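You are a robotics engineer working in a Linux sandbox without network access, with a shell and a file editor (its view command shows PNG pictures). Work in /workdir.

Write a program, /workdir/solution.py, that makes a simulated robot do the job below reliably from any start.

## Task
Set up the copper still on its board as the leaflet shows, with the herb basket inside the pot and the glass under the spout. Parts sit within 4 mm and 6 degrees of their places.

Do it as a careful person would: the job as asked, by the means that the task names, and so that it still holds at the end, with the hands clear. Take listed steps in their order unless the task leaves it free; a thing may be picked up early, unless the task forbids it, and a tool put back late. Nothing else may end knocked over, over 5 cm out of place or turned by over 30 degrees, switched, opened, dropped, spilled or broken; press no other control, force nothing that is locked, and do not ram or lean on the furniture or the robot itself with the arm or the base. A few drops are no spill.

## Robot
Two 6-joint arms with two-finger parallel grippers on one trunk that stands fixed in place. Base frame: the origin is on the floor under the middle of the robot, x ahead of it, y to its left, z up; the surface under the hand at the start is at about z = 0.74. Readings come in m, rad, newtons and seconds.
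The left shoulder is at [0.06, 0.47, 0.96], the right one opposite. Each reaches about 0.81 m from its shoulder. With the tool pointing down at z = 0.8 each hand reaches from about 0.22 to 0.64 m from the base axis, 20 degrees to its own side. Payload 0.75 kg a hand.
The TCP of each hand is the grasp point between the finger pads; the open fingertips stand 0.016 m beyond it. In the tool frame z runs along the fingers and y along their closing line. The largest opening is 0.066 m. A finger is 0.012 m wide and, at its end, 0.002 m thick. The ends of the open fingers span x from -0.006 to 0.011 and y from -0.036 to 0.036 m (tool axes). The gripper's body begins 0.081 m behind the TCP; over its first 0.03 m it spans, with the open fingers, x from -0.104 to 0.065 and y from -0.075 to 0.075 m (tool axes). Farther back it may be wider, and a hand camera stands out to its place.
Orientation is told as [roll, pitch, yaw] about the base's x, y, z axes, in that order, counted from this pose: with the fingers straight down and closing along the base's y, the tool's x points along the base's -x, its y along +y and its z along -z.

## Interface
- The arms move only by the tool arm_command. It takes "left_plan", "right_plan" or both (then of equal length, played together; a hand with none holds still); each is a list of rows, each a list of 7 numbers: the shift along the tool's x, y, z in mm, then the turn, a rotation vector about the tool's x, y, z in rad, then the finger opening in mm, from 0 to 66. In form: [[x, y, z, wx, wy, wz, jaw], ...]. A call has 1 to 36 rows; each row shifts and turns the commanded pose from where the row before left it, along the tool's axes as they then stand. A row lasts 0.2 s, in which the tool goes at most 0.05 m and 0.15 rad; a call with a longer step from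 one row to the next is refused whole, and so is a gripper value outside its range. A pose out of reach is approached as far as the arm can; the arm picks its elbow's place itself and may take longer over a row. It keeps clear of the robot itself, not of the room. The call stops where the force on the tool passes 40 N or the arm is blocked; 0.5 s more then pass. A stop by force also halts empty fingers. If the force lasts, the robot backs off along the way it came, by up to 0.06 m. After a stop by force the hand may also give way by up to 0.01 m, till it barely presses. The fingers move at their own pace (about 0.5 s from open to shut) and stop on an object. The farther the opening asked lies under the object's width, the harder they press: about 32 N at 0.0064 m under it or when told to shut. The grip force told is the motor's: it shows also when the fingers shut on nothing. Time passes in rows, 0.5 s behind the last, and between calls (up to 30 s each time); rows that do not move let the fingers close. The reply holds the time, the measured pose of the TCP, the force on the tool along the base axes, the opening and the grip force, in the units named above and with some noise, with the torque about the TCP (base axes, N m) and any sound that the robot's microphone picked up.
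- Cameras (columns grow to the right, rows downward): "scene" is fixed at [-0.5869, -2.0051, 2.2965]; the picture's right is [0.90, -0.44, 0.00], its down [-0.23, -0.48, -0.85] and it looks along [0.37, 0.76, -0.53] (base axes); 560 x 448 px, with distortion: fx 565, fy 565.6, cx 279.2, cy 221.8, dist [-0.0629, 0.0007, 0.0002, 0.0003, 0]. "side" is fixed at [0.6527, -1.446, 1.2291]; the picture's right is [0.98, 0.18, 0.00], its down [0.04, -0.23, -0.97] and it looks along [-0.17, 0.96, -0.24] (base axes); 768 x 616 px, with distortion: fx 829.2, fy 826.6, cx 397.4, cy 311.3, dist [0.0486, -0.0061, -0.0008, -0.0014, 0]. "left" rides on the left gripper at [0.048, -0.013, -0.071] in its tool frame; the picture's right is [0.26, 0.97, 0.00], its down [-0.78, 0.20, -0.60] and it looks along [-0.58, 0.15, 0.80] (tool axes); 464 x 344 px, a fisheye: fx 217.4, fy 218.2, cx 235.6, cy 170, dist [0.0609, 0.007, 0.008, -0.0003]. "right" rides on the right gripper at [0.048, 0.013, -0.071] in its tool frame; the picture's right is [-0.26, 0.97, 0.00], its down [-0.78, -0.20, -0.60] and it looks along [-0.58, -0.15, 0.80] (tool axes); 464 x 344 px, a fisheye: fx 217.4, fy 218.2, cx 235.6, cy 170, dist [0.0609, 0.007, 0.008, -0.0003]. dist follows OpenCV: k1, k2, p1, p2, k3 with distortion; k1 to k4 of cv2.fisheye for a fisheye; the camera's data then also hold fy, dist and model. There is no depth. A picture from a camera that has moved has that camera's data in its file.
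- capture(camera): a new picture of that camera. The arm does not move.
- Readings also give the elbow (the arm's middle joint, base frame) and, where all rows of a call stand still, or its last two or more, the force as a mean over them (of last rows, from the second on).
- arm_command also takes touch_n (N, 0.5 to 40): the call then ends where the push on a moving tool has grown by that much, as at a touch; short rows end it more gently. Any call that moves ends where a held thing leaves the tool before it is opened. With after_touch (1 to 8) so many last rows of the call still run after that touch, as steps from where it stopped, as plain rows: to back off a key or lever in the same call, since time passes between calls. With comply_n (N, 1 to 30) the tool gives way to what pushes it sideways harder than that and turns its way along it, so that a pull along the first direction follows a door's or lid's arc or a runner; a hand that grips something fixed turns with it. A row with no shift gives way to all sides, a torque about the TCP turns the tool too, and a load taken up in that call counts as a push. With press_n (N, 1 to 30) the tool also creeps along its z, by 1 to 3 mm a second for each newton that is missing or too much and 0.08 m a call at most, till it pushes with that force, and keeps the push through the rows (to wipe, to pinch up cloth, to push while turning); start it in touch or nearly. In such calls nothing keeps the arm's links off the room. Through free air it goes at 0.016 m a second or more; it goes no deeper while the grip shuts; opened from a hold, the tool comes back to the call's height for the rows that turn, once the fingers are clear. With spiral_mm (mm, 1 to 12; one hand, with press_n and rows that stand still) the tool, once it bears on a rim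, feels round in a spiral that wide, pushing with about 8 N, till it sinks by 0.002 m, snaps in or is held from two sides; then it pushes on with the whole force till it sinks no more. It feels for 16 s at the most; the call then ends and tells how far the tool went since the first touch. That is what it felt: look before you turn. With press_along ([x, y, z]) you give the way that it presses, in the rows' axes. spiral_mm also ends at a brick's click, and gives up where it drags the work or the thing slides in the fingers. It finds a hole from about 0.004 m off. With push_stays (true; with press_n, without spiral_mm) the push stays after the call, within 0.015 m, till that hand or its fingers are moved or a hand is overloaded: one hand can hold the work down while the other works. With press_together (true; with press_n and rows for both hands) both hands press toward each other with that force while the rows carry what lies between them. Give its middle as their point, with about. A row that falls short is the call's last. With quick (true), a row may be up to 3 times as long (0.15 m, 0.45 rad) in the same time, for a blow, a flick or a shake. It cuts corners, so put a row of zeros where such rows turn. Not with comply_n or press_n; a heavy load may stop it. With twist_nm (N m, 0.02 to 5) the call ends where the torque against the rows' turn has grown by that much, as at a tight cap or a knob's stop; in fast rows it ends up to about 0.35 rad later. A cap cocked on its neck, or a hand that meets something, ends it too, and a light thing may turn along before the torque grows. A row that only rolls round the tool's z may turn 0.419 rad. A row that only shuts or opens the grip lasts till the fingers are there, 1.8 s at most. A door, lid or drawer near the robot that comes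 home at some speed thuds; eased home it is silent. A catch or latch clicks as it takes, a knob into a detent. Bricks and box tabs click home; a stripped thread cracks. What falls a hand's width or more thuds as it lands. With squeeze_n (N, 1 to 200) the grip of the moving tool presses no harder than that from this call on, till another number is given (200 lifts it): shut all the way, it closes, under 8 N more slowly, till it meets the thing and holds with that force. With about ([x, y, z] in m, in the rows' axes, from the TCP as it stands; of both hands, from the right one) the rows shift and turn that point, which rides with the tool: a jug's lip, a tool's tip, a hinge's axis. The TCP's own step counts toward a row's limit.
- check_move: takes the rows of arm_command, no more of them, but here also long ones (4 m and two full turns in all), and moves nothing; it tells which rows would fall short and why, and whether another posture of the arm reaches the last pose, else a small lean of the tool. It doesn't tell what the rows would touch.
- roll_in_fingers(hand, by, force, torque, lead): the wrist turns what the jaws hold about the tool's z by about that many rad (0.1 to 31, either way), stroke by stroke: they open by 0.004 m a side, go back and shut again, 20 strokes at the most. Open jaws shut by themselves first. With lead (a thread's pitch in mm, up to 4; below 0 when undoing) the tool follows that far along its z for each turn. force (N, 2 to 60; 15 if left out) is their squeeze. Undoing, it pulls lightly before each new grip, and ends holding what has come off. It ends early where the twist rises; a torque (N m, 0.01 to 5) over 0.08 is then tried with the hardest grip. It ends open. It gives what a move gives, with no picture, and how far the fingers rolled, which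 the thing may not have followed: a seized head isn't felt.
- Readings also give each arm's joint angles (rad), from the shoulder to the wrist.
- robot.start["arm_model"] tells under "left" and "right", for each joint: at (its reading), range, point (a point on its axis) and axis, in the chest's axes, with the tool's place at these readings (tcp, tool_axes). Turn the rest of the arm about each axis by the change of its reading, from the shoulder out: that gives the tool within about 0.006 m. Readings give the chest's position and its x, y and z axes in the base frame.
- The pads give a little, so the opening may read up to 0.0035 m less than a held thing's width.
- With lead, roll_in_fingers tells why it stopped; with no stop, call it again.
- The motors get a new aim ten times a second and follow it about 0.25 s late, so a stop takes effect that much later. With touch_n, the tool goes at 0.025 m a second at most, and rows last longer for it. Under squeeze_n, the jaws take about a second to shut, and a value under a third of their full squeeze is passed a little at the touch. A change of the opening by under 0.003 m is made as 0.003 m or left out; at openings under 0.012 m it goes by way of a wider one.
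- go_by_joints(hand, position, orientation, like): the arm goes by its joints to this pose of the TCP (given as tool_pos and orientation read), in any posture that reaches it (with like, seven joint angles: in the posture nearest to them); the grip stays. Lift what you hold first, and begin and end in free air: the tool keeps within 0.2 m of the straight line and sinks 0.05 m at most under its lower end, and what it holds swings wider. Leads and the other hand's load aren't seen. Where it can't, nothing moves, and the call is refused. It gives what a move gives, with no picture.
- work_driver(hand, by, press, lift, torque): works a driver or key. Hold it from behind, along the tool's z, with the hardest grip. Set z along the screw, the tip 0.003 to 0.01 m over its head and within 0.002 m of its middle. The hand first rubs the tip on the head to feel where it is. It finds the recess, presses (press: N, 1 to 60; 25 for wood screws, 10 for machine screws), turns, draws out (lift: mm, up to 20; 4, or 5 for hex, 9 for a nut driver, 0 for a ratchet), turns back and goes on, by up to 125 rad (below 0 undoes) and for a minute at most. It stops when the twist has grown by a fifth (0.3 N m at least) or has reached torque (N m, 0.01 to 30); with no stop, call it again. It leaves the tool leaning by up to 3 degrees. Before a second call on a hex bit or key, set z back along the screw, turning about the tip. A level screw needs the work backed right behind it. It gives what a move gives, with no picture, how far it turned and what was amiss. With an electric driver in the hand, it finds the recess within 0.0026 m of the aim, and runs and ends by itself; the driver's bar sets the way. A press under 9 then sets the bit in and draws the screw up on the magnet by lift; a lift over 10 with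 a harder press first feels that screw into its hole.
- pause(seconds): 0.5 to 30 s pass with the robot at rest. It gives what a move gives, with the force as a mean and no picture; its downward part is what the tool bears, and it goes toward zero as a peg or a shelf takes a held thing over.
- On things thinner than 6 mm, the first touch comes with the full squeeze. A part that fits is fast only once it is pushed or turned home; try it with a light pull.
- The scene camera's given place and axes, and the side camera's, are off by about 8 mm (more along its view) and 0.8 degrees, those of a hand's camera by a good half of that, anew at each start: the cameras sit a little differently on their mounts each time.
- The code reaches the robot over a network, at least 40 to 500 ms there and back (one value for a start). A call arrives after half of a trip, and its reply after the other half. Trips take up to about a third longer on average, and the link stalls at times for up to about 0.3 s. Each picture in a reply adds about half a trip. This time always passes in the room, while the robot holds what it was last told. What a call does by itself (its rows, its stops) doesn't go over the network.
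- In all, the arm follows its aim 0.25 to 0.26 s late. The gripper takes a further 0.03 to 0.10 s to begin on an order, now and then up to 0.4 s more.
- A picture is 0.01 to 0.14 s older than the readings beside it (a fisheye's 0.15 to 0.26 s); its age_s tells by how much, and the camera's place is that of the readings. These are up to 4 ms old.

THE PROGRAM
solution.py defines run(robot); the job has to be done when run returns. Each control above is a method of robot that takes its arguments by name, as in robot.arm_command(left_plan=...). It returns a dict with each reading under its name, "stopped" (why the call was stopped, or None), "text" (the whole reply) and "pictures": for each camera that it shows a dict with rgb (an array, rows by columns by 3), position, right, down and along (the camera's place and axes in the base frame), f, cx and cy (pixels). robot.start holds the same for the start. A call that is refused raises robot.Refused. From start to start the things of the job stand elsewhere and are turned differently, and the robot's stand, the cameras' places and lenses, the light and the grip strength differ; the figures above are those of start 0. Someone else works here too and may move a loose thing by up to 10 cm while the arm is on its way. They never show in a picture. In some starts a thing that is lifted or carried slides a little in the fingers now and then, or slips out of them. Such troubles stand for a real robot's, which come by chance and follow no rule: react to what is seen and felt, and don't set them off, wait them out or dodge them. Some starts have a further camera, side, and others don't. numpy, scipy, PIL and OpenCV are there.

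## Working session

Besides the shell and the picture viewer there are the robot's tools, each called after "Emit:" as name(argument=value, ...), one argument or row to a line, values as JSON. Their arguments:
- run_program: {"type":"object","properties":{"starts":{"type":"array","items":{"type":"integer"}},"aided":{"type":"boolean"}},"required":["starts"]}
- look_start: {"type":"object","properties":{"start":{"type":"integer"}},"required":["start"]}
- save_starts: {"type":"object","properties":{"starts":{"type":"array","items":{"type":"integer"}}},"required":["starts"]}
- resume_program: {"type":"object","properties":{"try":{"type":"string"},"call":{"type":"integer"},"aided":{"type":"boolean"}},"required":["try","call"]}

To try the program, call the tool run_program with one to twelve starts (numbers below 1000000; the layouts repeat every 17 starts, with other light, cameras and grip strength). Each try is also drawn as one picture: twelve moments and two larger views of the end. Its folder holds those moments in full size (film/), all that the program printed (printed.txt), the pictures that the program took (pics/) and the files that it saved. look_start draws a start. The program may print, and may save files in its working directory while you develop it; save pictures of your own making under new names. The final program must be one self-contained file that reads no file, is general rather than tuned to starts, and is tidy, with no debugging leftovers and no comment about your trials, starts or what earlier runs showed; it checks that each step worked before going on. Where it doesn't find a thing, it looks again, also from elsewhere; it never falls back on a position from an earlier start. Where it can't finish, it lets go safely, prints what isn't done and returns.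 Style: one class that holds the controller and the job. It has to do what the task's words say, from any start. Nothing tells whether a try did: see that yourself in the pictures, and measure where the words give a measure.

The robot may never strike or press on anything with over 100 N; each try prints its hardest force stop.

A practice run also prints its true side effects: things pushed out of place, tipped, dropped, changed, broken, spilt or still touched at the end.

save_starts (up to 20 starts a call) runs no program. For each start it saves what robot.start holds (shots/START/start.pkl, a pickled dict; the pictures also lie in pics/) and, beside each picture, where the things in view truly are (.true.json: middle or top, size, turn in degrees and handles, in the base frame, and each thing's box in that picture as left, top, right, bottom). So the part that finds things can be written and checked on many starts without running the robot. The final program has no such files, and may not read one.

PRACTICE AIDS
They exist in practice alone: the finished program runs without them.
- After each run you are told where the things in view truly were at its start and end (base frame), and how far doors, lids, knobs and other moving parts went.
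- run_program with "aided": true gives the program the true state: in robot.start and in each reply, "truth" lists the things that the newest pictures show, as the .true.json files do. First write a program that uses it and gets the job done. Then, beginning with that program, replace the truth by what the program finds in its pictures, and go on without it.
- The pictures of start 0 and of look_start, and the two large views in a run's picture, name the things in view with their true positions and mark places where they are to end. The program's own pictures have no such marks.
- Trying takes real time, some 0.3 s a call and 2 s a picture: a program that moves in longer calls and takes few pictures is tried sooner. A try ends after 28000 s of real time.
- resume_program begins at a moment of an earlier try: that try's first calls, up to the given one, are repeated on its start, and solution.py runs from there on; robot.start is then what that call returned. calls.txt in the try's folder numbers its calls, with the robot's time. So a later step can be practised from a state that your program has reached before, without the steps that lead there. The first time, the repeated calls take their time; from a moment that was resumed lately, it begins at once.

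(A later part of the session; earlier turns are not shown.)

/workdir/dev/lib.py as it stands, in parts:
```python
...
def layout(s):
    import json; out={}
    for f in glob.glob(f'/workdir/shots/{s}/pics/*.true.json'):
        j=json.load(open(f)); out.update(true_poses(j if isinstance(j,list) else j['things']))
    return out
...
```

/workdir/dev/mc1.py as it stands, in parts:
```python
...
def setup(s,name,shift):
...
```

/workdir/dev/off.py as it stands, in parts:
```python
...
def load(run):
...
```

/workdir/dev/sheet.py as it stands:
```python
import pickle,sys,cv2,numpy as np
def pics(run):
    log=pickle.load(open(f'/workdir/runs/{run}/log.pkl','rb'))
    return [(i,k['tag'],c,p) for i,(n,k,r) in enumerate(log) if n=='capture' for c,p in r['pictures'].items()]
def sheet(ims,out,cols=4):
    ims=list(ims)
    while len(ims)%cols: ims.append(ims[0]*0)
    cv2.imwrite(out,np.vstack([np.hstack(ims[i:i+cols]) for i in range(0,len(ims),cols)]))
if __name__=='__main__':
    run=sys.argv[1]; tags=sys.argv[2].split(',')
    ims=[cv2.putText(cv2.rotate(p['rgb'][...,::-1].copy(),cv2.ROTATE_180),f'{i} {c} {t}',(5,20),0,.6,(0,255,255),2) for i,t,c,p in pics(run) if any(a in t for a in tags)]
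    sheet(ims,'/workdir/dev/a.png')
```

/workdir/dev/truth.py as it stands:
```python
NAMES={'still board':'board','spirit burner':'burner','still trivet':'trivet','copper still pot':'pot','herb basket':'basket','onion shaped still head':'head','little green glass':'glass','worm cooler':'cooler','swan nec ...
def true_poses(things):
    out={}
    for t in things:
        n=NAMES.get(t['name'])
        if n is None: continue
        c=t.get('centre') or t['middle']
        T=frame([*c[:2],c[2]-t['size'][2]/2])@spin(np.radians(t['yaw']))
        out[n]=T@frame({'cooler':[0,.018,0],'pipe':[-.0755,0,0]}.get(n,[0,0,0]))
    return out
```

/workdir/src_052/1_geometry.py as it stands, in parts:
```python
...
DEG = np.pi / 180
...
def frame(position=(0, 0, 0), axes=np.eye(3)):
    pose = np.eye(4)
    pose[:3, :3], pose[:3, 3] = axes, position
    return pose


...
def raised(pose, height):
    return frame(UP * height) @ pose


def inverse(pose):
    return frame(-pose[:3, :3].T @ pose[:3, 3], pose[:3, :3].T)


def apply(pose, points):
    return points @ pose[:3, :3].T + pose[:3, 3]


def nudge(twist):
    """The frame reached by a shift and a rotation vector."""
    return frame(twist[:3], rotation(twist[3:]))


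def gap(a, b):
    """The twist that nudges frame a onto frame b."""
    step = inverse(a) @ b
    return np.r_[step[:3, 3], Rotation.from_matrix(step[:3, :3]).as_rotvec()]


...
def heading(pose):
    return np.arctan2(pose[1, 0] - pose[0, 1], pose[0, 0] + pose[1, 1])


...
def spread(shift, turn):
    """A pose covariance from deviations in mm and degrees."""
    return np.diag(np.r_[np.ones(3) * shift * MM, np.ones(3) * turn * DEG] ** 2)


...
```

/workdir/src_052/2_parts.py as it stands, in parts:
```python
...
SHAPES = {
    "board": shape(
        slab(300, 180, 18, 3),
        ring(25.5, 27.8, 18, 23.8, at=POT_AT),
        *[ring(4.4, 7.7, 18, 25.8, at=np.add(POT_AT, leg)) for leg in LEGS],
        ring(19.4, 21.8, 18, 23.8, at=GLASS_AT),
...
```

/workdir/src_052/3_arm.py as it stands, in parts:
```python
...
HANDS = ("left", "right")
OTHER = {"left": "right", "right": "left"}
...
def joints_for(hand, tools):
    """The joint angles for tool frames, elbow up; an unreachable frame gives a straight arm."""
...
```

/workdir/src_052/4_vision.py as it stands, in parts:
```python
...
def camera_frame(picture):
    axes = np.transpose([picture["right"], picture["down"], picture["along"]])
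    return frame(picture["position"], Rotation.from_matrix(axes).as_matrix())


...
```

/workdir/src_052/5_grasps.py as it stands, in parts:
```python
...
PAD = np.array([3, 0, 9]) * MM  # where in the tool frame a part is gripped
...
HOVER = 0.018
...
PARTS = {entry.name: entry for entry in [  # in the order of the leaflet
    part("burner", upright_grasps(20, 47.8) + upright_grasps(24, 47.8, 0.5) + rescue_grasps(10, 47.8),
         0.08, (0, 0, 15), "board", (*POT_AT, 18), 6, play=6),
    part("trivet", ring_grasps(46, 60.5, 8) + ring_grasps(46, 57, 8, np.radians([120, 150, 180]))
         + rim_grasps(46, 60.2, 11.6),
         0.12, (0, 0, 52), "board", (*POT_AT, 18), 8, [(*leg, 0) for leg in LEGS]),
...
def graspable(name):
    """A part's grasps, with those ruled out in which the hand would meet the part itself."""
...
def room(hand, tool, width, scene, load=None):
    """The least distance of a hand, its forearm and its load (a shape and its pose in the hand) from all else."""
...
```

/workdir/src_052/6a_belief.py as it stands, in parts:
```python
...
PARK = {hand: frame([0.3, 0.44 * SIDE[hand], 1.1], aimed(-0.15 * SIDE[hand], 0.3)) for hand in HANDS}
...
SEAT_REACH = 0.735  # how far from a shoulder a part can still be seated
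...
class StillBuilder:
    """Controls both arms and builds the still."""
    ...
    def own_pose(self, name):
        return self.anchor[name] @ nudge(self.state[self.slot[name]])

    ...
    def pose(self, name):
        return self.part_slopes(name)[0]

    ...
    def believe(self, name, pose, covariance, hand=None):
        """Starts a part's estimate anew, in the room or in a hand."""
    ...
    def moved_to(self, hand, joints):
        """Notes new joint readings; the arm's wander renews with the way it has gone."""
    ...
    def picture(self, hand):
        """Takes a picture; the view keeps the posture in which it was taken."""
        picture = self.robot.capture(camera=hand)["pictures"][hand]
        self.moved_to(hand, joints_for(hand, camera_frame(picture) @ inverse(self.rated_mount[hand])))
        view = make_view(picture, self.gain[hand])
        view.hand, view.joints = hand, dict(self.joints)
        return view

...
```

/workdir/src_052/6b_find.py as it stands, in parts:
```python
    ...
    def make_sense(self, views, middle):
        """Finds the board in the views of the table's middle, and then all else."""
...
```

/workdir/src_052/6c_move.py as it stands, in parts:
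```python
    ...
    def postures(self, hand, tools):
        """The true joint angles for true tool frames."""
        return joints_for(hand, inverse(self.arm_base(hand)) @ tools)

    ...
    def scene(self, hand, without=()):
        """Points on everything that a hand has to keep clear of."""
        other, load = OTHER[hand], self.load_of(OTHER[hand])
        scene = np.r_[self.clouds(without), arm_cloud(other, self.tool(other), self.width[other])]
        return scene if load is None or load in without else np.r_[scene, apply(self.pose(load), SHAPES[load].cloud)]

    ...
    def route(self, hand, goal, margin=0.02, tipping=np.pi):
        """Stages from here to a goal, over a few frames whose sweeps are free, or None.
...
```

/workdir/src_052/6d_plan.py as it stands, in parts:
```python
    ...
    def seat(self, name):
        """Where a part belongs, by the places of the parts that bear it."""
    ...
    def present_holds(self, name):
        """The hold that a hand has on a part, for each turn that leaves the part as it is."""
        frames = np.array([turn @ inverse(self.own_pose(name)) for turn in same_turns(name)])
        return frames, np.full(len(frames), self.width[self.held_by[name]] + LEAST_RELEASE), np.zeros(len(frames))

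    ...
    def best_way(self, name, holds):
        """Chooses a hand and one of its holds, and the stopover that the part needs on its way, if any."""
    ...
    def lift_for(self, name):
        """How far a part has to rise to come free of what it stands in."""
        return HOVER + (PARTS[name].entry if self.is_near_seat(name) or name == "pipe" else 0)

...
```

```bash
cd /workdir/dev; export OMP_NUM_THREADS=1 OPENBLAS_NUM_THREADS=1; cat lib.py | head -60; cat > p233.py <<'E'
from mc1 import *
import json
def cam(run,n):
    d=json.load(open(f'/workdir/runs/{run}/pics/{n}.json')); return camera_frame(d)
def make():
    B,_=setup(12,'rest',[0,0,0]); B.berth=B.pose('board')[:3,3]; B.seat_reach=SEAT_REACH
    h='right'
    t0=cam('052_start233','421_right')@inverse(B.rated_mount[h]); t1=cam('052_start233','427_right')@inverse(B.rated_mount[h])
    part=graspable('pipe'); P=B.pose('pipe')
    d=[np.linalg.norm(gap(t0,P@f)*[1,1,1,.1,.1,.1]) for f in part.frames]; i=np.argmin(d)
    print('grasp',i,gap(t0,P@part.frames[i]).round(3),apply(part.frames[i],PAD),part.cost[i])
    tool=raised(P@part.frames[i],B.lift_for('pipe'))
    B.joints[h]=joints_for(h,tool); B.believe('pipe',inverse(part.frames[i]),spread(1,1),h); B.width[h]=0.0105; B.jaw[h]=0
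    print('joints',B.joints[h].round(2),'read',joints_for(h,t1).round(2))
    return B
if __name__=='__main__':
    B=make(); h='right'
    holds=B.present_holds('pipe'); way=B.best_way('pipe',{h:holds}); print(way)
    goal=(raised(B.seat('pipe'),PARTS['pipe'].entry+HOVER) if way.stopover is None else way.stopover)@holds[0][way.hold]
    print(B.postures(h,goal).round(2))
    for tp in (0,25*DEG,np.pi):
        for m in (.02,.003): print(tp,m,B.route(h,goal,m,tp) is not None)
E
python p233.py
```

```text
import glob,pickle,sys,time
sys.path.insert(0,'/workdir/dev')
_src=''.join(open(_f).read() for _f in sorted(glob.glob('/workdir/src/*.py'))); open('/workdir/dev/_all.py','w').write(_src)
exec(compile(_src,'/workdir/dev/_all.py','exec'))
from sheet import sheet
np.set_printoptions(precision=2,suppress=True,linewidth=190)
NS=SimpleNamespace
exec(open('/workdir/dev/truth.py').read())
def overlay(view,items,s=2,label='',mask=False,gamma=1):
    im=((view.image[...,::-1]/255)**gamma*255).astype(np.uint8)
    if mask: im[view.usable==0,2]=np.maximum(im[view.usable==0,2],170)
    im=cv2.resize(im,None,fx=s,fy=s,interpolation=cv2.INTER_CUBIC)
    for X,c in items:
        for u in project(view.lens,X): cv2.circle(im,tuple(np.round(((u+.5)*s-.5)*16).astype(int)),12,c,-1,shift=4)
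    return cv2.putText(cv2.rotate(im,cv2.ROTATE_180),label,(5,20),0,.55,(0,255,255),2)
def layout(s):
    import json; out={}
    for f in glob.glob(f'/workdir/shots/{s}/pics/*.true.json'):
        j=json.load(open(f)); out.update(true_poses(j if isinstance(j,list) else j['things']))
    return out
def restore(run,tag):
    B=StillBuilder.__new__(StillBuilder); D,n,truth=pickle.load(open(f'/workdir/runs/{run}/st/{tag}.pkl','rb')); B.__dict__.update(unproven=set(),mirages={n:[] for n in SHAPES},easy_torque=dict.fromkeys(HANDS,EASY_TORQUE)); B.__dict__.update(D); B.truth=truth; return B
grasp 144 [ 0.01 -0.01  0.01  0.02  0.02  0.04] [0.05 0.   0.12] 0.0008700180343539275
joints [ 0.37  0.33  2.17 -2.28  0.68  1.17] read [ 0.4   0.31  2.2  -2.28  0.68  1.16]
namespace(cost=np.float64(0.06430997368670036), hand='right', hold=np.int64(0), tip=array([[1., 0., 0., 0.],
       [0., 1., 0., 0.],
       [0., 0., 1., 0.],
       [0., 0., 0., 1.]]), stopover=None)
[ 1.08  0.52  1.18 -1.19  1.07  0.04]
0 0.02 True
0 0.003 True
0.4363323129985824 0.02 True
0.4363323129985824 0.003 True
3.141592653589793 0.02 True
3.141592653589793 0.003 True
```

```bash
cd /workdir/dev; export OMP_NUM_THREADS=1 OPENBLAS_NUM_THREADS=1; cat ../src/2_parts.py; cat > p233b.py <<'E'
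from p233 import *
B=make(); h='right'; print({n:p[:3,3].round(3) for n,p in layout(12).items()})
own=B.own_pose('pipe'); R=np.random.default_rng(0)
goal=raised(B.seat('pipe'),PARTS['pipe'].entry+HOVER)@inverse(own)
print('room',room(h,B.tool(h),B.width[h],B.scene(h),(SHAPES['pipe'],own)))
for k in range(30):
    tw=np.r_[R.normal(0,.002,3),R.normal(0,10*DEG,3)]
    p=frame(PAD)@nudge(tw)@frame(-PAD)@own
    B.believe('pipe',p,spread(1,1),h)
    goal=raised(B.seat('pipe'),PARTS['pipe'].entry+HOVER)@inverse(p)
    print(np.degrees(tw[3:]).round(),round(room(h,B.tool(h),B.width[h],B.scene(h),(SHAPES['pipe'],p))*1e3,1),B.route(h,goal,.003,np.pi) is not None,flush=True)
E
python p233b.py
```

```text
# ---------------------------------------------------------------- the parts
# Each part's frame lies in the middle of its foot, z up.

POT_AT, COOLER_AT, GLASS_AT = (-78.2, 18.1), (81.9, 18.0), (81.9, -55.3)
LEGS = [(46 * np.cos(a), 46 * np.sin(a)) for a in np.radians([90, 210, 330])]
PIPE_SPAN = 160

SHAPES = {
    "board": shape(
        slab(300, 180, 18, 3),
        ring(25.5, 27.8, 18, 23.8, at=POT_AT),
        *[ring(4.4, 7.7, 18, 25.8, at=np.add(POT_AT, leg)) for leg in LEGS],
        ring(19.4, 21.8, 18, 23.8, at=GLASS_AT),
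        turned([(0, 18), (33.7, 18), (33.7, 25.9), (16.6, 36.1), (16.5, 40), (21.3, 57.7), (14.8, 81.5), (23, 82.5),
                (44.3, 90.9), (44.3, 100), (0, 100)], at=COOLER_AT),
        ring(41.4, 43.3, 100, 116, at=COOLER_AT, arc=(-79, 259))),
    "burner": shape(turned([(0, 0), (23.4, 0), (24.1, 1.2), *curve([(24.1, 20.7), (20.1, 26), (15, 28.8), (7, 29.3)]),
                            (7, 35.3), (2.9, 35.3), (2.9, 42), (0, 42)])),
    "trivet": shape(ring(42.3, 49.9, 54.4, 66), *[rod(3.3, 0, 54.4, at=leg) for leg in LEGS]),
    "pot": shape(turned([(0, 0), *curve([(40.9, 0), (53.7, 10), (59.3, 24), (60.4, 38), (57.2, 52), (48, 66),
                                         (35.6, 76.2), (26.4, 80.4)]), (26.4, 104), (24.6, 104)],
                        hidden=[(24.6, 55), (0, 55)])),
    "basket": shape(turned([(0, 0), (23.2, 0), (23.2, 38.2), (27.2, 38.2), (27.2, 39.4), (20.5, 39.4)],
                           hidden=[(20.5, 2), (0, 2)]),
                    turned([(2.2, 34), (2.2, 46), (4.1, 46), (7, 48.3), (7, 61.7), (4.9, 64), (0, 64)],
                           hidden=[(0, 2), (2.2, 2)])),
    "head": shape(turned([(28, 0), (30.1, 0), *curve([(30.1, 16), (38.6, 25), (40.2, 38), (37.1, 51), (25.5, 63),
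                                                      (16.2, 73), (10.7, 79.5)]), (10.7, 102), (7.7, 102)],
                         hidden=[(7.7, 70), (0, 70), (0, 45), (28, 40)])),
    "glass": shape(turned([(0, 0), (18, 0), (21.8, 55)], hidden=[(20, 55), (16.5, 7), (0, 7)])),
    "cooler": shape(turned([(0, 0), (39.8, 0), (39.8, 69.5), (41.3, 72.2), (36.7, 72.2)], hidden=[(37, 55), (0, 55)]),
                    turned([(9, 75), (9, 97), (7, 97)], hidden=[(7, 55), (9, 55)]),
                    tube(curve([(0, -39, 9.9), (0, -50, 9.9), (0, -60, 9.7), (0, -67, 8.6), (0, -72.9, 4.9)], 4),
                         3.5, 3.5)),
    "pipe": shape(turned([(11.8, 74.5), (14.7, 74.5), (14.7, 92.8), (8.6, 103.2), (6.5, 116), (6, 116.2), (6, 136),
                          (3.5, 136)], hidden=[(3.5, 106), (0, 106), (0, 90), (11.8, 90)]),
                  tube(curve([(4, 0, 108), (25, 0, 115.4), (50, 0, 117), (75, 0, 110.8), (100, 0, 100.4),
                              (125, 0, 84.8), (149.7, 0, 60), (160, 0, 36), (PIPE_SPAN, 0, 18)], 10), 7.3, 4.7),
                  turned([(0, 0), (4.8, 0), (4.8, 18)], hidden=[(4, 22), (0, 22)], at=(PIPE_SPAN, 0))),
    "thermometer": shape(turned([(0, 29.7), (15.2, 29.7), (17, 32.2), (17, 40.6), (16, 42), (0, 42)]),
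                         turned([(0, 0), (1.2, 0), (2.2, 3.5), (2.2, 29.7), (0, 29.7)])),
    "holder": shape(turned([(0, 0), (20, 0), (20, 4.5), (8.8, 4.5), (8.8, 27), (0, 27)])),
    "rest": shape(slab(220, 60, 12, 3), rod(10.6, 12, 102, at=(-80, 0)), ring(6.3, 13, 12, 24.2, at=(80, 0))),
}

COLOUR_OF = {"board": "dark wood", "rest": "pale wood", "pot": "copper", "cooler": "copper", "head": "copper",
             "pipe": "copper", "trivet": "iron", "basket": "brass", "burner": "brass", "glass": "green",
             "holder": "pale wood", "thermometer": "white"}
# After what turn about its upright a part looks the same again; the others are round.
PERIOD = {"board": 2 * np.pi, "rest": 2 * np.pi, "pipe": 2 * np.pi, "cooler": 2 * np.pi, "trivet": 2 * np.pi / 3}
LONG = ("board", "rest", "pipe")
PIPE_ON_REST = 12 * MM
DIAL = UP * 36 * MM
ABOUT_DIAL = carried(frame(-DIAL))
SPOUT_BACK = np.array([(0, -48, 15), (0, -58, 15), (0, -68, 13.5)]) * MM


def turns_of(name, step):
    period = PERIOD.get(name, 2 * np.pi)
    return np.arange(0, period - 1e-6, step)


def middle_of(name):
    return (SHAPES[name].low + SHAPES[name].high) / 2


def laid(name, turn):
    """The pose of a part that is turned by a rotation vector and lies on the table, its middle over the origin."""
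    pose = frame(axes=rotation(turn)) @ frame(-middle_of(name))
    return raised(pose, TABLE - apply(pose, SHAPES[name].cloud)[:, 2].min())


def stances(name, fallen):
    """The ways in which a part stands on the table, or else may lie there after a fall."""
    if not fallen:
        foot = frame(UP * (TABLE + PIPE_ON_REST * (name == "pipe")))
        return [foot @ spin(angle) for angle in turns_of(name, 6 * DEG)[:None if name in LONG else 1]]
    if name == "pipe":
        return [spin(angle) @ laid(name, [side * np.pi / 2, 0, 0])
                for side in (1, -1) for angle in turns_of(name, 0.17)]
    return [laid(name, [np.pi, 0, 0])] + [spin(angle) @ laid(name, [tilt * DEG, 0, 0])
                                          for tilt in (-40, -65, -90, -115, -140) for angle in np.arange(0, 6.28, 0.35)]


# A thermometer that has toppled may hide its white dial: it lies on the dial, on the rim, or on rim and tip.
TOPPLED = {"thermometer": [np.array([spin(angle) @ laid("thermometer", [tilt * DEG, 0, 0]) for angle in angles])
                           for tilt, angles in ((180, [0]), (90, np.arange(0, 6.28, 0.35)),
                                                (64, np.arange(0, 6.28, 0.35)))]}
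grasp 144 [ 0.01 -0.01  0.01  0.02  0.02  0.04] [0.05 0.   0.12] 0.0008700180343539275
joints [ 0.37  0.33  2.17 -2.28  0.68  1.17] read [ 0.4   0.31  2.2  -2.28  0.68  1.16]
{'board': array([ 0.47, -0.06,  0.74]), 'burner': array([0.37, 0.27, 0.74]), 'trivet': array([0.61, 0.34, 0.74]), 'pot': array([0.49, 0.18, 0.74]), 'basket': array([0.45, 0.34, 0.74]), 'head': array([0.65, 0.13, 0.74]), 'glass': array([ 0.33, -0.06,  0.74]), 'cooler': array([ 0.31, -0.34,  0.74]), 'pipe': array([ 0.57, -0.34,  0.75]), 'thermometer': array([ 0.61, -0.12,  0.74]), 'rest': array([ 0.56, -0.41,  0.74])}
room 0.019647691108738048
[ 1. -5.  4.] 12.9 True
[-13.  -6.   0.] 15.9 True
[-7. -5. -3.] 20.1 True
[14. -7.  4.] 19.8 True
[-9. -5.  2.] 15.8 True
[5. 2. 4.] 19.4 True
[ 15. -13.  15.] 17.9 False
[-3. 15. 20.] 18.8 True
[-12.  -0.   7.] 15.9 True
[  7. -12.  -7.] 16.1 True
[-5.  3. -3.] 16.2 True
[-22.   1.   7.] 20.7 True
[-13.  -7.   9.] 11.4 True
[ -6.  -4. -11.] 6.8 True
[13. -8. 17.] 8.4 True
[-7.  2. 10.] 18.3 True
[-14.   5.  10.] 26.1 True
[-13.  -7.   6.] 10.7 True
[ 1. -1.  2.] 19.0 True
[ 7.  8. 12.] 9.3 True
[-14.  -1.  -8.] 11.0 True
[-10. -10.   3.] 10.8 True
[10. 14. 12.] 11.2 True
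[4. 4. 4.] 17.0 True
[-1. -8. 11.] 11.6 True
[ -5.  -0. -15.] 6.2 True
[-24.   5.  -3.] 14.9 True
[ -0.   1. -15.] 4.4 True
[0. 9. 4.] 16.6 True
[ 10. -19.  -2.] 23.7 False
```

```bash
cd /workdir; cat src/6b_find.py; ls runs/052_start233/film
```

```text
    # ------------------------------------------------------------ finding things

    def best_views(self, name, pose, views, count):
        """The views that show a part at a pose best, and for each the other parts in its camera's frame."""
        shown = []
        for view in views:
            local = inverse(view.camera) @ pose
            share = in_view(view, apply(local, SHAPES[name].cloud[::5])).mean()
            if share > 0.35:
                shown.append((share ** 2 / np.linalg.norm(local[:3, 3]), len(shown), view))
        views = [view for _, _, view in sorted(shown, reverse=True)[:count]]
        return views, [[(SHAPES[other], inverse(view.camera) @ self.pose(other), 2 * MM)
                        for other in self.anchor if other != name] for view in views]

    def rate_place(self, name, pose, views, slack):
        """Fits a part near a pose in the views that show it best. Gives their support and the fitted pose."""
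        fits = []
        for view, others in zip(*self.best_views(name, pose, views, 6)):
            prior = self.resting_doubt(name, pose, slack, 1.2 * slack) + spread(0.35 * slack, 0.06 * slack)
            fit = fit_shape(view, SHAPES[name], inverse(view.camera) @ pose, prior, others)
            if fit and fit.count >= 25:
                fits.append((fit.support, view.camera @ fit.pose))
            if len(fits) == 3 or len(fits) == 2 and max(fits[0][0], fits[1][0]) < 0.4:
                break
        if not fits:
            return 0, pose
        found = np.median([gap(pose, fitted) for _, fitted in fits], 0)
        scatter = np.mean([np.linalg.norm(gap(pose, fitted)[:3] - found[:3]) for _, fitted in fits])
        fitted = pose @ nudge(found)
        pose = frame([*fitted[:2, 3], pose[2, 3]]) @ spin(heading(fitted @ inverse(pose))) @ frame(axes=pose[:3, :3])
        support = np.mean([support for support, _ in fits])
        return support - 25 * max(scatter - 2 * MM, 0) - 0.04 * (3 - len(fits)), pose

    def rate_fallen(self, name, pose, views):
        """Like rate_place, for a part that may lie askew and on other things."""
        deviations = np.array([6 * MM] * 3 + [6 * DEG if name == "pipe" else 11 * DEG] * 3)
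        deviations[5] *= {"pipe": 1, "trivet": 3}.get(name, 0)
        best, screens = self.best_views(name, pose, views, 4)
        if len(best) < 2:
            return 0, pose
        return self.rate_place(name, fit_in_views(SHAPES[name], pose, best, screens, deviations), views, 2.0)

    def best_turn(self, name, pose, views, step=5 * DEG, reach=np.pi, lead=0):
        """Turns a nearly round part so that its legs or its spout lie on edges. Also tells how clearly.

        The present turn is kept unless another beats it by `lead`.
        """
        angles = wrapped(turns_of(name, step))
        angles = angles[np.abs(angles) <= reach]
        scores = np.zeros(len(angles))
        thin = shape(*SHAPES[name].solids[1:] if name == "trivet" else SHAPES[name].solids[2:])
        for view in views:
            local = inverse(view.camera) @ pose
            if np.linalg.norm(local[:3, 3]) > 0.5 or in_view(view, apply(local, SHAPES[name].cloud[::5])).mean() < 0.5:
                continue
            others = [(SHAPES[other], inverse(view.camera) @ self.pose(other), MM)
                      for other in self.anchor if other != name]
            fit = fit_shape(view, shape(SHAPES[name].solids[0]), local, spread([3, 3, 2], [0.5, 0.5, 0.01]), others)
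            if not fit or fit.support < 0.45:
                continue
            for i, angle in enumerate(angles):
                turned_pose = fit.pose @ spin(angle)
                points, normals = visible_edges(view, thin, turned_pose,
                                                others + [(shape(SHAPES[name].solids[0]), fit.pose, MM)], 2.0)
                if len(points):
                    strength = edge_scores(view, turned_pose, points, normals, np.zeros((1, 6)), 1.3)[0]
                    scores[i] += len(points) * (strength - 0.3)
        best = (scores + lead * (angles == 0)).argmax()
        rival = scores[np.abs(wrapped(angles - angles[best], PERIOD[name])) > 5.5 * step].max()
        return pose @ spin(angles[best]), scores[best] - max(rival, 0)

    def follow_spout(self, view):
        """The cooler may spin in the fingers, which only its spout shows."""
        pose = self.pose("cooler")
        found, clarity = self.best_turn("cooler", pose, [view], 2.5 * DEG, 36 * DEG, lead=6)
        if clarity > 4.5:
            self.anchor["cooler"] = self.own_pose("cooler") @ inverse(pose) @ found
            self.state[self.slot["cooler"]] = 0
            self.loosen("cooler", spread(0, [0, 0, 1.5]))

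    def resting_doubt(self, name, pose, shift, turn):
        """The covariance of a part at rest, given deviations in mm and degrees along the table."""
        loose = 2.0 if lean(pose) > 4 * DEG else 0.8 if name == "pipe" else 0.1
        turn = turn if name in PERIOD or loose > 1 else 0.01
        about_middle = carried(frame(-apply(pose, middle_of(name))) @ pose)
        return about_middle @ spread([shift, shift, loose], [loose, loose, turn]) @ about_middle.T

    def slid_places(self, name, poses, views, shifts=NEARBY):
        """The places round some poses, level with them, at which a part's outline lies best on edges."""
        steps, turns = np.arange(-40, 41, 4) * MM, np.arange(-8, 9, 2) * DEG if name in PERIOD else [0]
        moves = np.array([[(x, y, 0), (0, 0, turn)] for x in steps for y in steps for turn in turns])
        places = []
        for pose, shift in product(poses, shifts):
            start, scores, twists = frame(shift) @ pose, np.zeros(len(moves)), (moves @ pose[:3, :3]).reshape(-1, 6)
            for view, others in zip(*self.best_views(name, start, views, 4)):
                local = inverse(view.camera) @ start
                points, normals = visible_edges(view, SHAPES[name], local, others, 6.0)
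                if len(points) > 8:
                    scores += edge_scores(view, local, points, normals, twists, 3.0) - 0.3
            places.append((scores.max(), start @ nudge(twists[scores.argmax()])))
        return [pose for _, pose in sorted(places, key=lambda place: -place[0])[:4 + len(shifts) // 20]]

    def places_of(self, name, views, volume, low, fallen):
        """Where a part may be: a bonus for each place, the support that it needs, the support it has, and the pose."""
        model, (least, count) = SHAPES[name], (0.42, 16) if name == "thermometer" else (0.48, 6)
        for filling, pose in likely_places(model, stances(name, False), volume, low, count):
            if not self.overlaps(name, pose):
                yield 0.3 * filling, least, *self.rate_place(name, pose, views, 4.0)
        if name in self.last_seen:
            for pose in self.slid_places(name, [self.last_seen[name]], views):
                yield 0.12, least + 0.12, *self.rate_place(name, pose, views, 4.0)
            for poses in TOPPLED.get(name, ()):
                for pose in self.slid_places(name, frame([*self.last_seen[name][:2, 3], 0]) @ poses, views):
                    yield 0.08, least + 0.12, *self.rate_place(name, pose, views, 4.0)
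        if name not in PERIOD:  # by the outline alone, as a glaring picture may not show the colour
            for poses in [stances(name, False)] + TOPPLED.get(name, [])[:fallen]:
                for pose in self.slid_places(name, poses, views, EVERYWHERE):
                    yield 0.04, least + 0.16, *self.rate_place(name, pose, views, 4.0)
        if fallen and name != "board":
            lying = [raised(pose, height) for pose in stances(name, True) + stances(name, False)[:1]
                     for height in (0, 0.018)]
            for filling, pose in likely_places(model, lying, volume, low, 14):
                yield 0.3 * filling - 0.15, least + 0.08, *self.rate_fallen(name, pose, views)
            if name in PARTS and self.has_seat(name):
                yield 0.09, least, *self.rate_fallen(name, self.seat(name), views)

    def search(self, names, views, centre=None, fallen=False):
        """Looks for parts in views whose cameras are known, all over the table or round a centre."""
        side = 0.8 if fallen else 0.68
        low, high = np.array([0.2, -side, TABLE + 2 * MM]), np.array([0.86, side, TABLE + 0.15])
        if centre is not None:
            low[:2], high[:2] = centre[:2] - 0.26, centre[:2] + 0.26
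        volumes = colour_volumes(views, {COLOUR_OF[name] for name in names}, low, high)
        for name in names:
            places = self.places_of(name, views, self.unexplained(volumes[COLOUR_OF[name]], low), low, fallen)
            found = [(bonus + support - 0.2 * sum(np.linalg.norm(pose[:3, 3] - mirage) < 0.02
                                                  for mirage in self.mirages[name]), pose)
                     for bonus, needed, support, pose in places if support > needed and self.may_rest(name, pose)]
            if found:
                pose = max(found, key=lambda place: place[0])[1]
                if name in ("trivet", "cooler"):
                    pose, self.clarity[name] = self.best_turn(name, pose, views)
                self.believe(name, pose, self.resting_doubt(name, pose, 4, 4) + spread(fallen, fallen))
                self.unproven.add(name)

    def may_rest(self, name, pose):
        """Whether a part can be at a pose that is of use: within reach, on the table or on another part."""
        cloud = apply(pose, SHAPES[name].cloud)
        gaps = {other: distance_to(SHAPES[other], apply(inverse(self.pose(other)), cloud)).min()
                for other in self.anchor if other != name}
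        borne = min([cloud[:, 2].min() - TABLE, *gaps.values()]) < PIPE_ON_REST + 3 * MM
        nearest = min(np.linalg.norm((cloud - SHOULDER[hand])[:, :2], axis=1).min() for hand in HANDS)
        return borne and nearest < REACH and gaps.get("board", 0) > -7 * MM and not self.overlaps(name, pose)

    def unexplained(self, volume, low):
        """A colour volume without the cells that known parts fill."""
        volume = volume.copy()
        for name in self.anchor:
            cloud = (apply(self.pose(name), SHAPES[name].cloud) - low) / CELL
            first, last = np.maximum([cloud.min(0) - 1, cloud.max(0) + 3], 0).astype(int)
            cells = first + np.argwhere(volume[tuple(map(slice, first, last))] > 0.1)
            filled = distance_to(SHAPES[name], apply(inverse(self.pose(name)), cells * CELL + low), CELL) < 2 * MM
            volume[tuple(cells[filled].T)] = 0
        return volume

    def overlaps(self, name, pose):
        """Whether a part at this pose would stand inside another."""
        cloud = apply(pose, SHAPES[name].cloud[::3])
        return any((distance_to(SHAPES[other], apply(inverse(self.pose(other)), cloud), MM) < -2 * MM).mean() > 0.12
                   for other in self.anchor if other != name)

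    def replay(self, views, names):
        """Fits parts to earlier views, then gives each view its camera anew. Tells how well the fits were borne out."""
        now, supports = dict(self.joints), []
        for view in views:
            for hand in HANDS:
                self.moved_to(hand, view.joints[hand])
            fits = self.study(view.hand, view, names)
            supports += [fit.support for fit in fits.values() if fit.good]
        for view in views:
            self.moved_to(view.hand, view.joints[view.hand])
            view.camera = self.camera_slopes(view.hand)[0]
        for hand in HANDS:
            self.moved_to(hand, now[hand])
        return sum(supports)

    def find_board(self, views):
        """Tries the likely places of the board in turn; the arms' errors are not known yet."""
        before = self.state.copy(), self.doubt.copy()
        best = (0, None, *before)
        low, high = np.array([0.25, -0.45, TABLE + 2 * MM]), np.array([0.8, 0.45, TABLE + 0.13])
        volume = colour_volumes(views, ["dark wood"], low, high)["dark wood"]
        for _, pose in likely_places(SHAPES["board"], stances("board", False), volume, low, 5):
            for pose in (pose, pose @ spin(np.pi)):
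                for order in (views, views[::-1]):
                    self.state, self.doubt = before[0].copy(), before[1].copy()
                    self.believe("board", pose, self.resting_doubt("board", pose, 15, 5))
                    score = self.replay(order, ["board"])
                    if score > best[0]:
                        best = score, pose, self.state, self.doubt
                    if best[0] > 0.62 * len(views):
                        self.anchor["board"], self.state, self.doubt = best[1:]
                        return
        if best[0] < 0.35 * len(views):
            self.anchor.pop("board", None)
            self.state, self.doubt = before
            raise Failure("the board was not found")
        self.anchor["board"], self.state, self.doubt = best[1:]

    def make_sense(self, views, middle):
        """Finds the board in the views of the table's middle, and then all else."""
        for view in middle:
            self.study_fingers(view.hand, view)
        for view in views:
            mask_fingers(view, self.mount(view.hand), OPEN)
        self.replay(views, [])
        self.find_board(middle)
        self.replay([view for view in views if not any(view is other for other in middle)], ["board"])
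        self.replay(views, [])
        for _ in range(2):
            missing = [name for name in COLOUR_OF if name not in self.anchor]
            self.search(missing, views)
            self.replay(views, missing)
00_0s.png
01_33s.png
02_86s.png
03_151s.png
04_208s.png
05_299s.png
06_379s.png
07_530s.png
08_657s.png
09_816s.png
10_1164s.png
11_1270s.png
```

Emit:
save_starts(
  starts=[233,243],
)

```text
shots/233: start.pkl, pics/000_scene.true.json, pics/000_right.true.json, pics/000_left.true.json, pics/000_side.true.json
shots/243: start.pkl, pics/000_scene.true.json, pics/000_right.true.json, pics/000_left.true.json, pics/000_side.true.json
```

```bash
cd /workdir; ls runs/052_start233/pics/*.png | head -34 | xargs -n1 basename | tr '\n' ' '; cat src/4_vision.py
```

```text
000_left.png 000_right.png 000_scene.png 000_side.png 008_left.png 010_left.png 013_left.png 015_left.png 018_left.png 020_left.png 023_left.png 025_left.png 028_left.png 030_left.png 035_right.png 037_right.png 040_right.png 042_right.png 045_right.png 047_right.png 050_right.png 052_right.png 055_right.png 057_right.png 062_left.png 064_left.png 065_left.png 073_left.png 075_left.png 079_left.png 083_left.png 085_left.png 088_left.png 090_left.png 

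# ---------------------------------------------------------------- pictures

def project(lens, points):
    """Fisheye pixels of points given in the camera's frame."""
    radius = np.hypot(points[..., 0], points[..., 1]) + 1e-12
    angle = np.arctan2(radius, points[..., 2])
    a2, (k1, k2, k3, k4) = angle * angle, (float(k) for k in lens["dist"])
    scale = angle * (1 + a2 * (k1 + a2 * (k2 + a2 * (k3 + a2 * k4)))) / radius
    return np.stack([lens["f"] * scale * points[..., 0] + lens["cx"],
                     lens["fy"] * scale * points[..., 1] + lens["cy"]], -1)


def camera_frame(picture):
    axes = np.transpose([picture["right"], picture["down"], picture["along"]])
    return frame(picture["position"], Rotation.from_matrix(axes).as_matrix())


def sample(image, pixels, how=cv2.INTER_LINEAR):
    return cv2.remap(image, pixels.astype(np.float32), None, how)


def make_view(picture, gain=1.0):
    image = cv2.convertScaleAbs(picture["rgb"], alpha=gain)
    rows, columns = np.indices(image.shape[:2])
    lit = np.hypot(columns - picture["cx"], rows - picture["cy"]) < 1.17 * picture["f"]
    lit[:2], lit[-2:], lit[:, :2], lit[:, -2:] = False, False, False, False
    return SimpleNamespace(lens=picture, image=image, usable=lit.astype(np.uint8), edges={})


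def mask_fingers(view, mount, width):
    hidden = np.zeros_like(view.usable)
    for model, pose in hand_pieces(inverse(mount), width)[1:]:
        for hull in model.hulls:
            pixels = np.round(project(view.lens, apply(pose, hull))).astype(np.int32)
            cv2.fillConvexPoly(hidden, cv2.convexHull(pixels), 1)
    view.usable = view.usable & (1 - cv2.dilate(hidden, np.ones((5, 5))))
    view.edges = {}


def in_view(view, points):
    """Which points, given in the camera's frame, fall on usable pixels."""
    if not len(points):
        return np.zeros(0, bool)
    return sample(view.usable, project(view.lens, points)[None], cv2.INTER_NEAREST)[0] > 0


def visible_edges(view, model, pose, others, spacing=3.0):
    """Unhidden edge points of a shape at `pose` in the camera's frame, and their normals."""
    eye = inverse(pose)[:3, 3]
    points, normals, outward = contour(model, eye)
    keep = np.flatnonzero(in_view(view, apply(pose, points)))
    lifted = points + 0.45 * MM * outward + 0.3 * MM * normals + 1.2 * MM * unit(eye - points)
    keep = keep[~blocked(model, eye, lifted[keep])]
    cells = (project(view.lens, apply(pose, points[keep])) / spacing).astype(int) @ [1, 4096]
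    keep = keep[np.unique(cells, return_index=True)[1]]
    for other, other_pose, margin in others:
        step = inverse(other_pose) @ pose
        keep = keep[~blocked(other, apply(step, eye), apply(step, lifted[keep]), margin)]
    return points[keep], normals[keep]


def edge_strength(view, blur):
    """How near each pixel lies to an edge, from 0 to 255, for eight directions of its normal."""
    if blur not in view.edges:
        smooth = cv2.GaussianBlur(np.float32(view.image), None, 0.7)
        dx, dy = (cv2.Sobel(smooth, cv2.CV_32F, 1 - k, k, scale=1 / 8) for k in (0, 1))
        xx, xy, yy = (dx * dx).sum(2), (dx * dy).sum(2), (dy * dy).sum(2)
        size, angle = np.sqrt(xx + yy), np.arctan2(2 * xy, xx - yy) / 2
        pixels = np.dstack(np.indices(size.shape)[::-1])
        step = np.dstack([np.cos(angle), np.sin(angle)])
        crest = (size >= sample(size, pixels + step)) & (size >= sample(size, pixels - step)) & (view.usable > 0)
        layers = []
        for k in range(8):
            along = crest & (np.abs(wrapped(angle - k * np.pi / 8, np.pi)) < 0.33)
            near = [cv2.distanceTransform((~(along & (size > level))).astype(np.uint8), cv2.DIST_L2, 3)
                    for level in (5, 12)]
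            layers.append(np.minimum(near, 1e3))
        for width in (1.3, 3.0):
            view.edges[width] = np.uint8([255 * np.exp(-0.5 * (near / width) ** 2).mean(0) for near in layers])
    return view.edges[blur]


def edge_scores(view, pose, points, normals, twists, blur):
    """The mean edge strength under a contour, for each of many twists of its pose."""
    turns = pose[:3, :3] @ Rotation.from_rotvec(twists[:, 3:]).as_matrix()
    moved = (points @ turns.transpose(0, 2, 1) + apply(pose, twists[:, None, :3])).astype(np.float32)
    across = project(view.lens, apply(pose, points + MM * normals)) - project(view.lens, apply(pose, points))
    layer = np.round(np.arctan2(across[:, 1], across[:, 0]) / (np.pi / 8)).astype(int) % 8
    pixels = np.clip(np.round(project(view.lens, moved)).astype(int), 0, np.array(view.usable.shape[::-1]) - 1)
    return edge_strength(view, blur)[layer, pixels[..., 1], pixels[..., 0]].mean(1) / 255


def resolution(view, pose, points):
    """Pixels per metre at each point; up close, no finer than the shapes are true."""
    return np.minimum(view.lens["f"] / np.linalg.norm(apply(pose, points), axis=1), 1.6 / MM)


def edge_candidates(view, pose, points, normals, reach):
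    """For each contour point, the offsets in pixels and the weights of the picture's edges across it."""
    middle = apply(pose, points)
    across = normals @ pose[:3, :3].T / resolution(view, pose, points)[:, None]
    along = np.cross(unit(middle), across)
    steps = np.arange(-reach - 1, reach + 1.01, 0.5)
    line = middle[:, None] + steps[:, None] * across[:, None]
    pixels = [project(view.lens, line + s * along[:, None]) for s in (-1, 0, 1)]
    colours = sample(np.float32(view.image), np.concatenate(pixels), cv2.INTER_CUBIC).reshape(3, *line.shape).mean(0)
    slope = np.linalg.norm(colours[:, 2:] - colours[:, :-2], axis=-1)
    before, peak, after = slope[:, :-2], slope[:, 1:-1], slope[:, 2:]
    offsets = steps[2:-2] + 0.25 * (before - after) / np.minimum(before - 2 * peak + after, -1e-6)
    usable = sample(view.usable, pixels[1], cv2.INTER_NEAREST)[:, 2:-2] > 0
    peak = np.where((peak > before) & (peak >= after) & usable, peak, 0)
    best = np.argsort(-peak, 1)[:, :3]
    peak = np.take_along_axis(peak, best, 1)
    weights = np.minimum(peak / 16, 1) ** 2 * np.sqrt(peak / (peak[:, :1] + 1e-6))
    return np.take_along_axis(offsets, best, 1), weights


def pixel_slopes(view, pose, points, normals):
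    """How far each contour point moves across its edge, in pixels, for a twist of the pose."""
    return resolution(view, pose, points)[:, None] * np.c_[normals, np.cross(points, normals)]


def coarse_twist(view, pose, points, normals, prior, doubt):
    """Searches the twists that the prior allows for the one that lays the contour on edges."""
    random = np.random.default_rng(0)
    pick = random.permutation(len(points))[:140]
    root = np.linalg.cholesky(prior)
    draws = random.normal(size=(int(np.clip(60 * doubt ** 1.5, 200, 3000)), 6)) * 1.3
    draws[0] = 0
    scatter = min(0.5, 3 / doubt)
    for blur in (3.0, 3.0, 3.0, 1.3, 1.3):
        scores = edge_scores(view, pose, points[pick], normals[pick], draws @ root.T, blur)
        best = draws[np.argsort(0.002 * (draws ** 2).sum(1) - scores)[:12]]
        draws = np.r_[best, np.repeat(best, 25, 0) + scatter * random.normal(size=(300, 6))]
        scatter *= 0.7
    return root @ best[0]


def fit_in_views(model, pose, views, screens, deviations):
    """Searches round a pose, shifting a shape and turning it about its middle, for edges in several views at once."""
    random, middle = np.random.default_rng(0), (model.low + model.high) / 2
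    for scale in (1, 1, 0.7, 0.5, 0.35, 0.25, 0.15, 0.1):
        twists = scale * deviations * random.normal(size=(400, 6))
        twists[0] = 0
        twists[:, :3] += middle - Rotation.from_rotvec(twists[:, 3:]).apply(middle)
        scores = np.zeros(len(twists))
        for view, others in zip(views, screens):
            local = inverse(view.camera) @ pose
            points, normals = visible_edges(view, model, local, others, 5.0)
            if len(points) > 8:
                scores += edge_scores(view, local, points, normals, twists, 3.0 if scale > 0.3 else 1.3)
        pose = pose @ nudge(twists[np.argsort(-scores)[:3]].mean(0))
    return pose


def fit_shape(view, model, pose, prior, others=()):
    """Fits a shape's pose in the camera's frame to the picture's edges, given a covariance for it."""
    points, normals = visible_edges(view, model, pose, others)
    if len(points) < 14:
        return None
    slopes = pixel_slopes(view, pose, points, normals)
    doubt = np.sqrt(((slopes @ prior) * slopes).sum(1).mean())
    start, stiffness = pose, np.linalg.inv(prior)
    stages = [(3, (1.3, 0.9, 0.7, 0.7))]
    if doubt > 1.5:
        pose = pose @ nudge(coarse_twist(view, pose, points, normals, prior, doubt))
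        stages = [(6, (3, 2.2, 1.6))] * (2 if doubt > 8 else 1) + stages
    for reach, widths in stages:
        if pose is not start:
            points, normals = visible_edges(view, model, pose, others)
            if len(points) < 14:
                return None
        offsets, weights = edge_candidates(view, pose, points, normals, reach)
        # A seventh unknown lets the whole outline swell, as blur and glare make it do.
        slopes = np.c_[pixel_slopes(view, pose, points, normals), np.ones(len(points))]
        step, so_far = np.zeros(7), gap(start, pose)
        for width in widths:
            match = weights * np.exp(-0.5 * ((offsets - (slopes @ step)[:, None]) / width) ** 2)
            trust = match.sum(1) / (match.sum(1) + 0.15)
            target = (match * offsets).sum(1) / (match.sum(1) + 1e-9)
            weighted = slopes.T * trust / (0.4 + width) ** 2
            information = weighted @ slopes + np.diag([0, 0, 0, 0, 0, 0, 16])
            step = np.linalg.solve(information + block_diag(stiffness, 0),
                                   weighted @ target - np.r_[stiffness @ so_far, 0])
        pose = pose @ nudge(step[:6])
    total = gap(start, pose)
    return SimpleNamespace(
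        pose=pose, count=len(points), support=np.minimum(match.sum(1), 1).mean(), pull=stiffness @ total,
        surprise=np.sqrt(total @ stiffness @ total), doubt=doubt,
        information=information[:6, :6] - np.outer(information[6, :6], information[6, :6]) / information[6, 6])


def dial_error(pose):
    """The covariance by which a picture may mislead about the thermometer's lean toward the camera."""
    twist = ABOUT_DIAL[:, 3:] @ unit(np.cross(UP, inverse(pose)[:3, 3])) * 5 * DEG
    return np.outer(twist, twist)


# Colours against the table's: log(red / green), log(green / blue), log(brightness), and their deviations.
COLOURS = {
    "dark wood": [(0.27, 0.19, -0.5), (0.08, 0.1, 0.3)],
    "pale wood": [(0.16, 0.27, 0.0), (0.06, 0.08, 0.25)],
    "copper": [(0.52, 0.42, -0.55), (0.17, 0.15, 0.6)],
    "brass": [(0.18, 0.65, -0.42), (0.09, 0.22, 0.5)],
    "iron": [(0.02, 0.0, -1.0), (0.08, 0.08, 0.35)],
    "green": [(-0.27, 0.09, -0.33), (0.13, 0.1, 0.3)],
    "white": [(-0.05, -0.08, 0.38), (0.07, 0.08, 0.15)],
}
CELL = 4 * MM


def colour_features(view):
    """The picture's colours against those of the bare table, or None if it shows too little table."""
    smooth = np.log(cv2.GaussianBlur(np.float32(view.image), None, 0.8) + 8)
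    table = np.mgrid[0.28:0.72:0.01, -0.6:0.6:0.01, TABLE:1:1].reshape(3, -1).T
    table = apply(inverse(view.camera), table)
    table = table[in_view(view, table)]
    if len(table) < 100:
        return None
    colours = sample(smooth, project(view.lens, table)[None])[0]
    tint = np.ptp(colours, axis=1)
    red, green, blue = np.moveaxis(smooth - np.median(colours[tint < np.percentile(tint, 60)], 0), -1, 0)
    return np.dstack([red - green, green - blue, (red + green + blue) / 3])


def colour_volumes(views, colours, low, high):
    """For each colour, how much the views show it along their rays through each cell over the table."""
    size = np.ceil((high - low) / CELL).astype(int)
    first_layer = np.float32(np.moveaxis(np.indices([1, *size[1:]]), 0, -1)[0] * CELL + low)
    sums = {colour: np.zeros(size, np.float32) for colour in colours}
    weights = np.full(size, 0.1, np.float32)
    for view in views:
        features = colour_features(view)
        if features is None:
            continue
        deviations = {colour: (features - np.float32(COLOURS[colour][0])) / np.float32(COLOURS[colour][1])
                      for colour in colours}
        likeness = {colour: np.exp(-0.25 * (off ** 4).sum(-1) ** 0.7) for colour, off in deviations.items()}
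        back = np.float32(inverse(view.camera))
        for i in range(size[0]):
            local = apply(back, first_layer + np.float32([i * CELL, 0, 0]))
            pixels = project(view.lens, local)
            weight = sample(view.usable, pixels, cv2.INTER_NEAREST) / (0.4 + 8 * (local ** 2).sum(-1))
            weights[i] += weight
            for colour in colours:
                sums[colour][i] += weight * sample(likeness[colour], pixels)
    return {colour: np.divide(total, weights, out=total) for colour, total in sums.items()}


def likely_places(model, poses, volume, low, count):
    """The poses at which a shape is best filled by a colour and not surrounded by it."""
    random = np.random.default_rng(0)
    around = random.uniform(model.low - 0.014, model.high + 0.014, (3000, 3))
    around = around[np.abs(distance_to(model, around) - 0.011) < 0.003][:150]
    inside = random.uniform(model.low, model.high, (40000, 3))
    inside = inside[distance_to(model, inside) < 0][:150]
    pad = int(np.linalg.norm(np.maximum(model.high, -model.low)) / CELL) + 6
    layers = np.ascontiguousarray(np.pad(volume, [(pad, pad), (pad, pad), (0, 0)]).transpose(2, 0, 1))
    rows, columns, levels = volume.shape
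    scores = np.zeros((len(poses), rows, columns), np.float32)
    for score, pose in zip(scores, poses):
        for points, sign in ((inside, 1), (around, -1)):
            cells = np.round((apply(pose, points) - UP * low[2]) / CELL).astype(int)
            cells = cells[(cells[:, 2] >= 0) & (cells[:, 2] < levels)]
            for i, j, k in cells:
                score += sign / len(cells) * layers[k, pad + i:pad + i + rows, pad + j:pad + j + columns]
    places = []
    while len(places) < count and scores.max() > 0.03:
        best, i, j = np.unravel_index(scores.argmax(), scores.shape)
        places.append((scores[best, i, j], frame([low[0] + i * CELL, low[1] + j * CELL, 0]) @ poses[best]))
        alike = [np.linalg.norm(gap(poses[best], pose)[3:]) < 0.4 for pose in poses]
        scores[alike, max(i - 5, 0):i + 6, max(j - 5, 0):j + 6] = 0
    return places
```

```bash
cd /workdir/dev; export OMP_NUM_THREADS=1 OPENBLAS_NUM_THREADS=1; cat > rs.py <<'E'
"""replays the survey of a clean run from its pictures"""
from lib import *
import json,os
from PIL import Image
class Fake:
    class Refused(Exception): pass
    def __init__(s,run):
        s.run=run; s.start=pickle.load(open(f'/workdir/shots/{run.split("start")[1]}/start.pkl','rb'))
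        s.files=[os.path.basename(f)[:-4] for f in sorted(glob.glob(f'/workdir/runs/{run}/pics/*.png')) if not os.path.basename(f).startswith('000')]
        s.i=0
    def pic(s,n):
        d=json.load(open(f'/workdir/runs/{s.run}/pics/{n}.json')); d['rgb']=np.array(Image.open(f'/workdir/runs/{s.run}/pics/{n}.png').convert('RGB')); return d
    def capture(s,camera):
        n=s.files[s.i]; s.i+=1; assert n.endswith(camera); return {'pictures':{camera:s.pic(n)}}
def surveyed(run):
    R=Fake(run); B=StillBuilder(R)
    views=[]
    for k in range(20):
        h=R.files[R.i].split('_')[1]; B.moved_to(OTHER[h],joints_for(OTHER[h],PARK[OTHER[h]])); views.append(B.picture(h))
    middle=[v for h in HANDS for v in [v for v in views if v.hand==h][:3]]
    B.make_sense(views,middle); return R,B,views
if __name__=='__main__':
    run=sys.argv[1]; R,B,views=surveyed(run); L=layout(int(run.split('start')[1]))
    for n in SHAPES:
        if n in B.anchor: print(n,(B.pose(n)[:3,3]*1e3).round(),round(np.degrees(heading(B.pose(n)))),'true',*(((L[n][:3,3]*1e3).round(),round(np.degrees(heading(L[n])))) if n in L else ()))
        else: print(n,'missing')
    D=dict(B.__dict__); D.pop('robot'); pickle.dump(D,open(f'/tmp/{run}.pkl','wb'))
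E
python rs.py 052_start233
```

```text
board [472. -64. 740.] -91 true [472. -60. 740.] -90
burner [374. 262. 740.] 0 true [372. 264. 740.] 126
trivet [613. 332. 740.] 70 true [609. 335. 740.] -169
pot [492. 180. 740.] 0 true [490. 183. 740.] -81
basket [454. 343. 740.] 0 true [451. 345. 740.] -101
head [652. 124. 740.] 0 true [650. 129. 740.] -51
glass [329. -59. 740.] 0 true [329. -56. 740.] -9
cooler [ 307. -339.  740.] 157 true [ 310. -336.  740.] 157
pipe [ 569. -342.  752.] -101 true [ 569. -336.  752.] -100
thermometer [ 613. -120.  740.] 0 true [ 613. -116.  740.] 2
holder [ 463. -289.  740.] 0 true [ 465. -285.  740.] -90
rest [ 555. -422.  740.] 80 true [ 555. -415.  740.] -100
```

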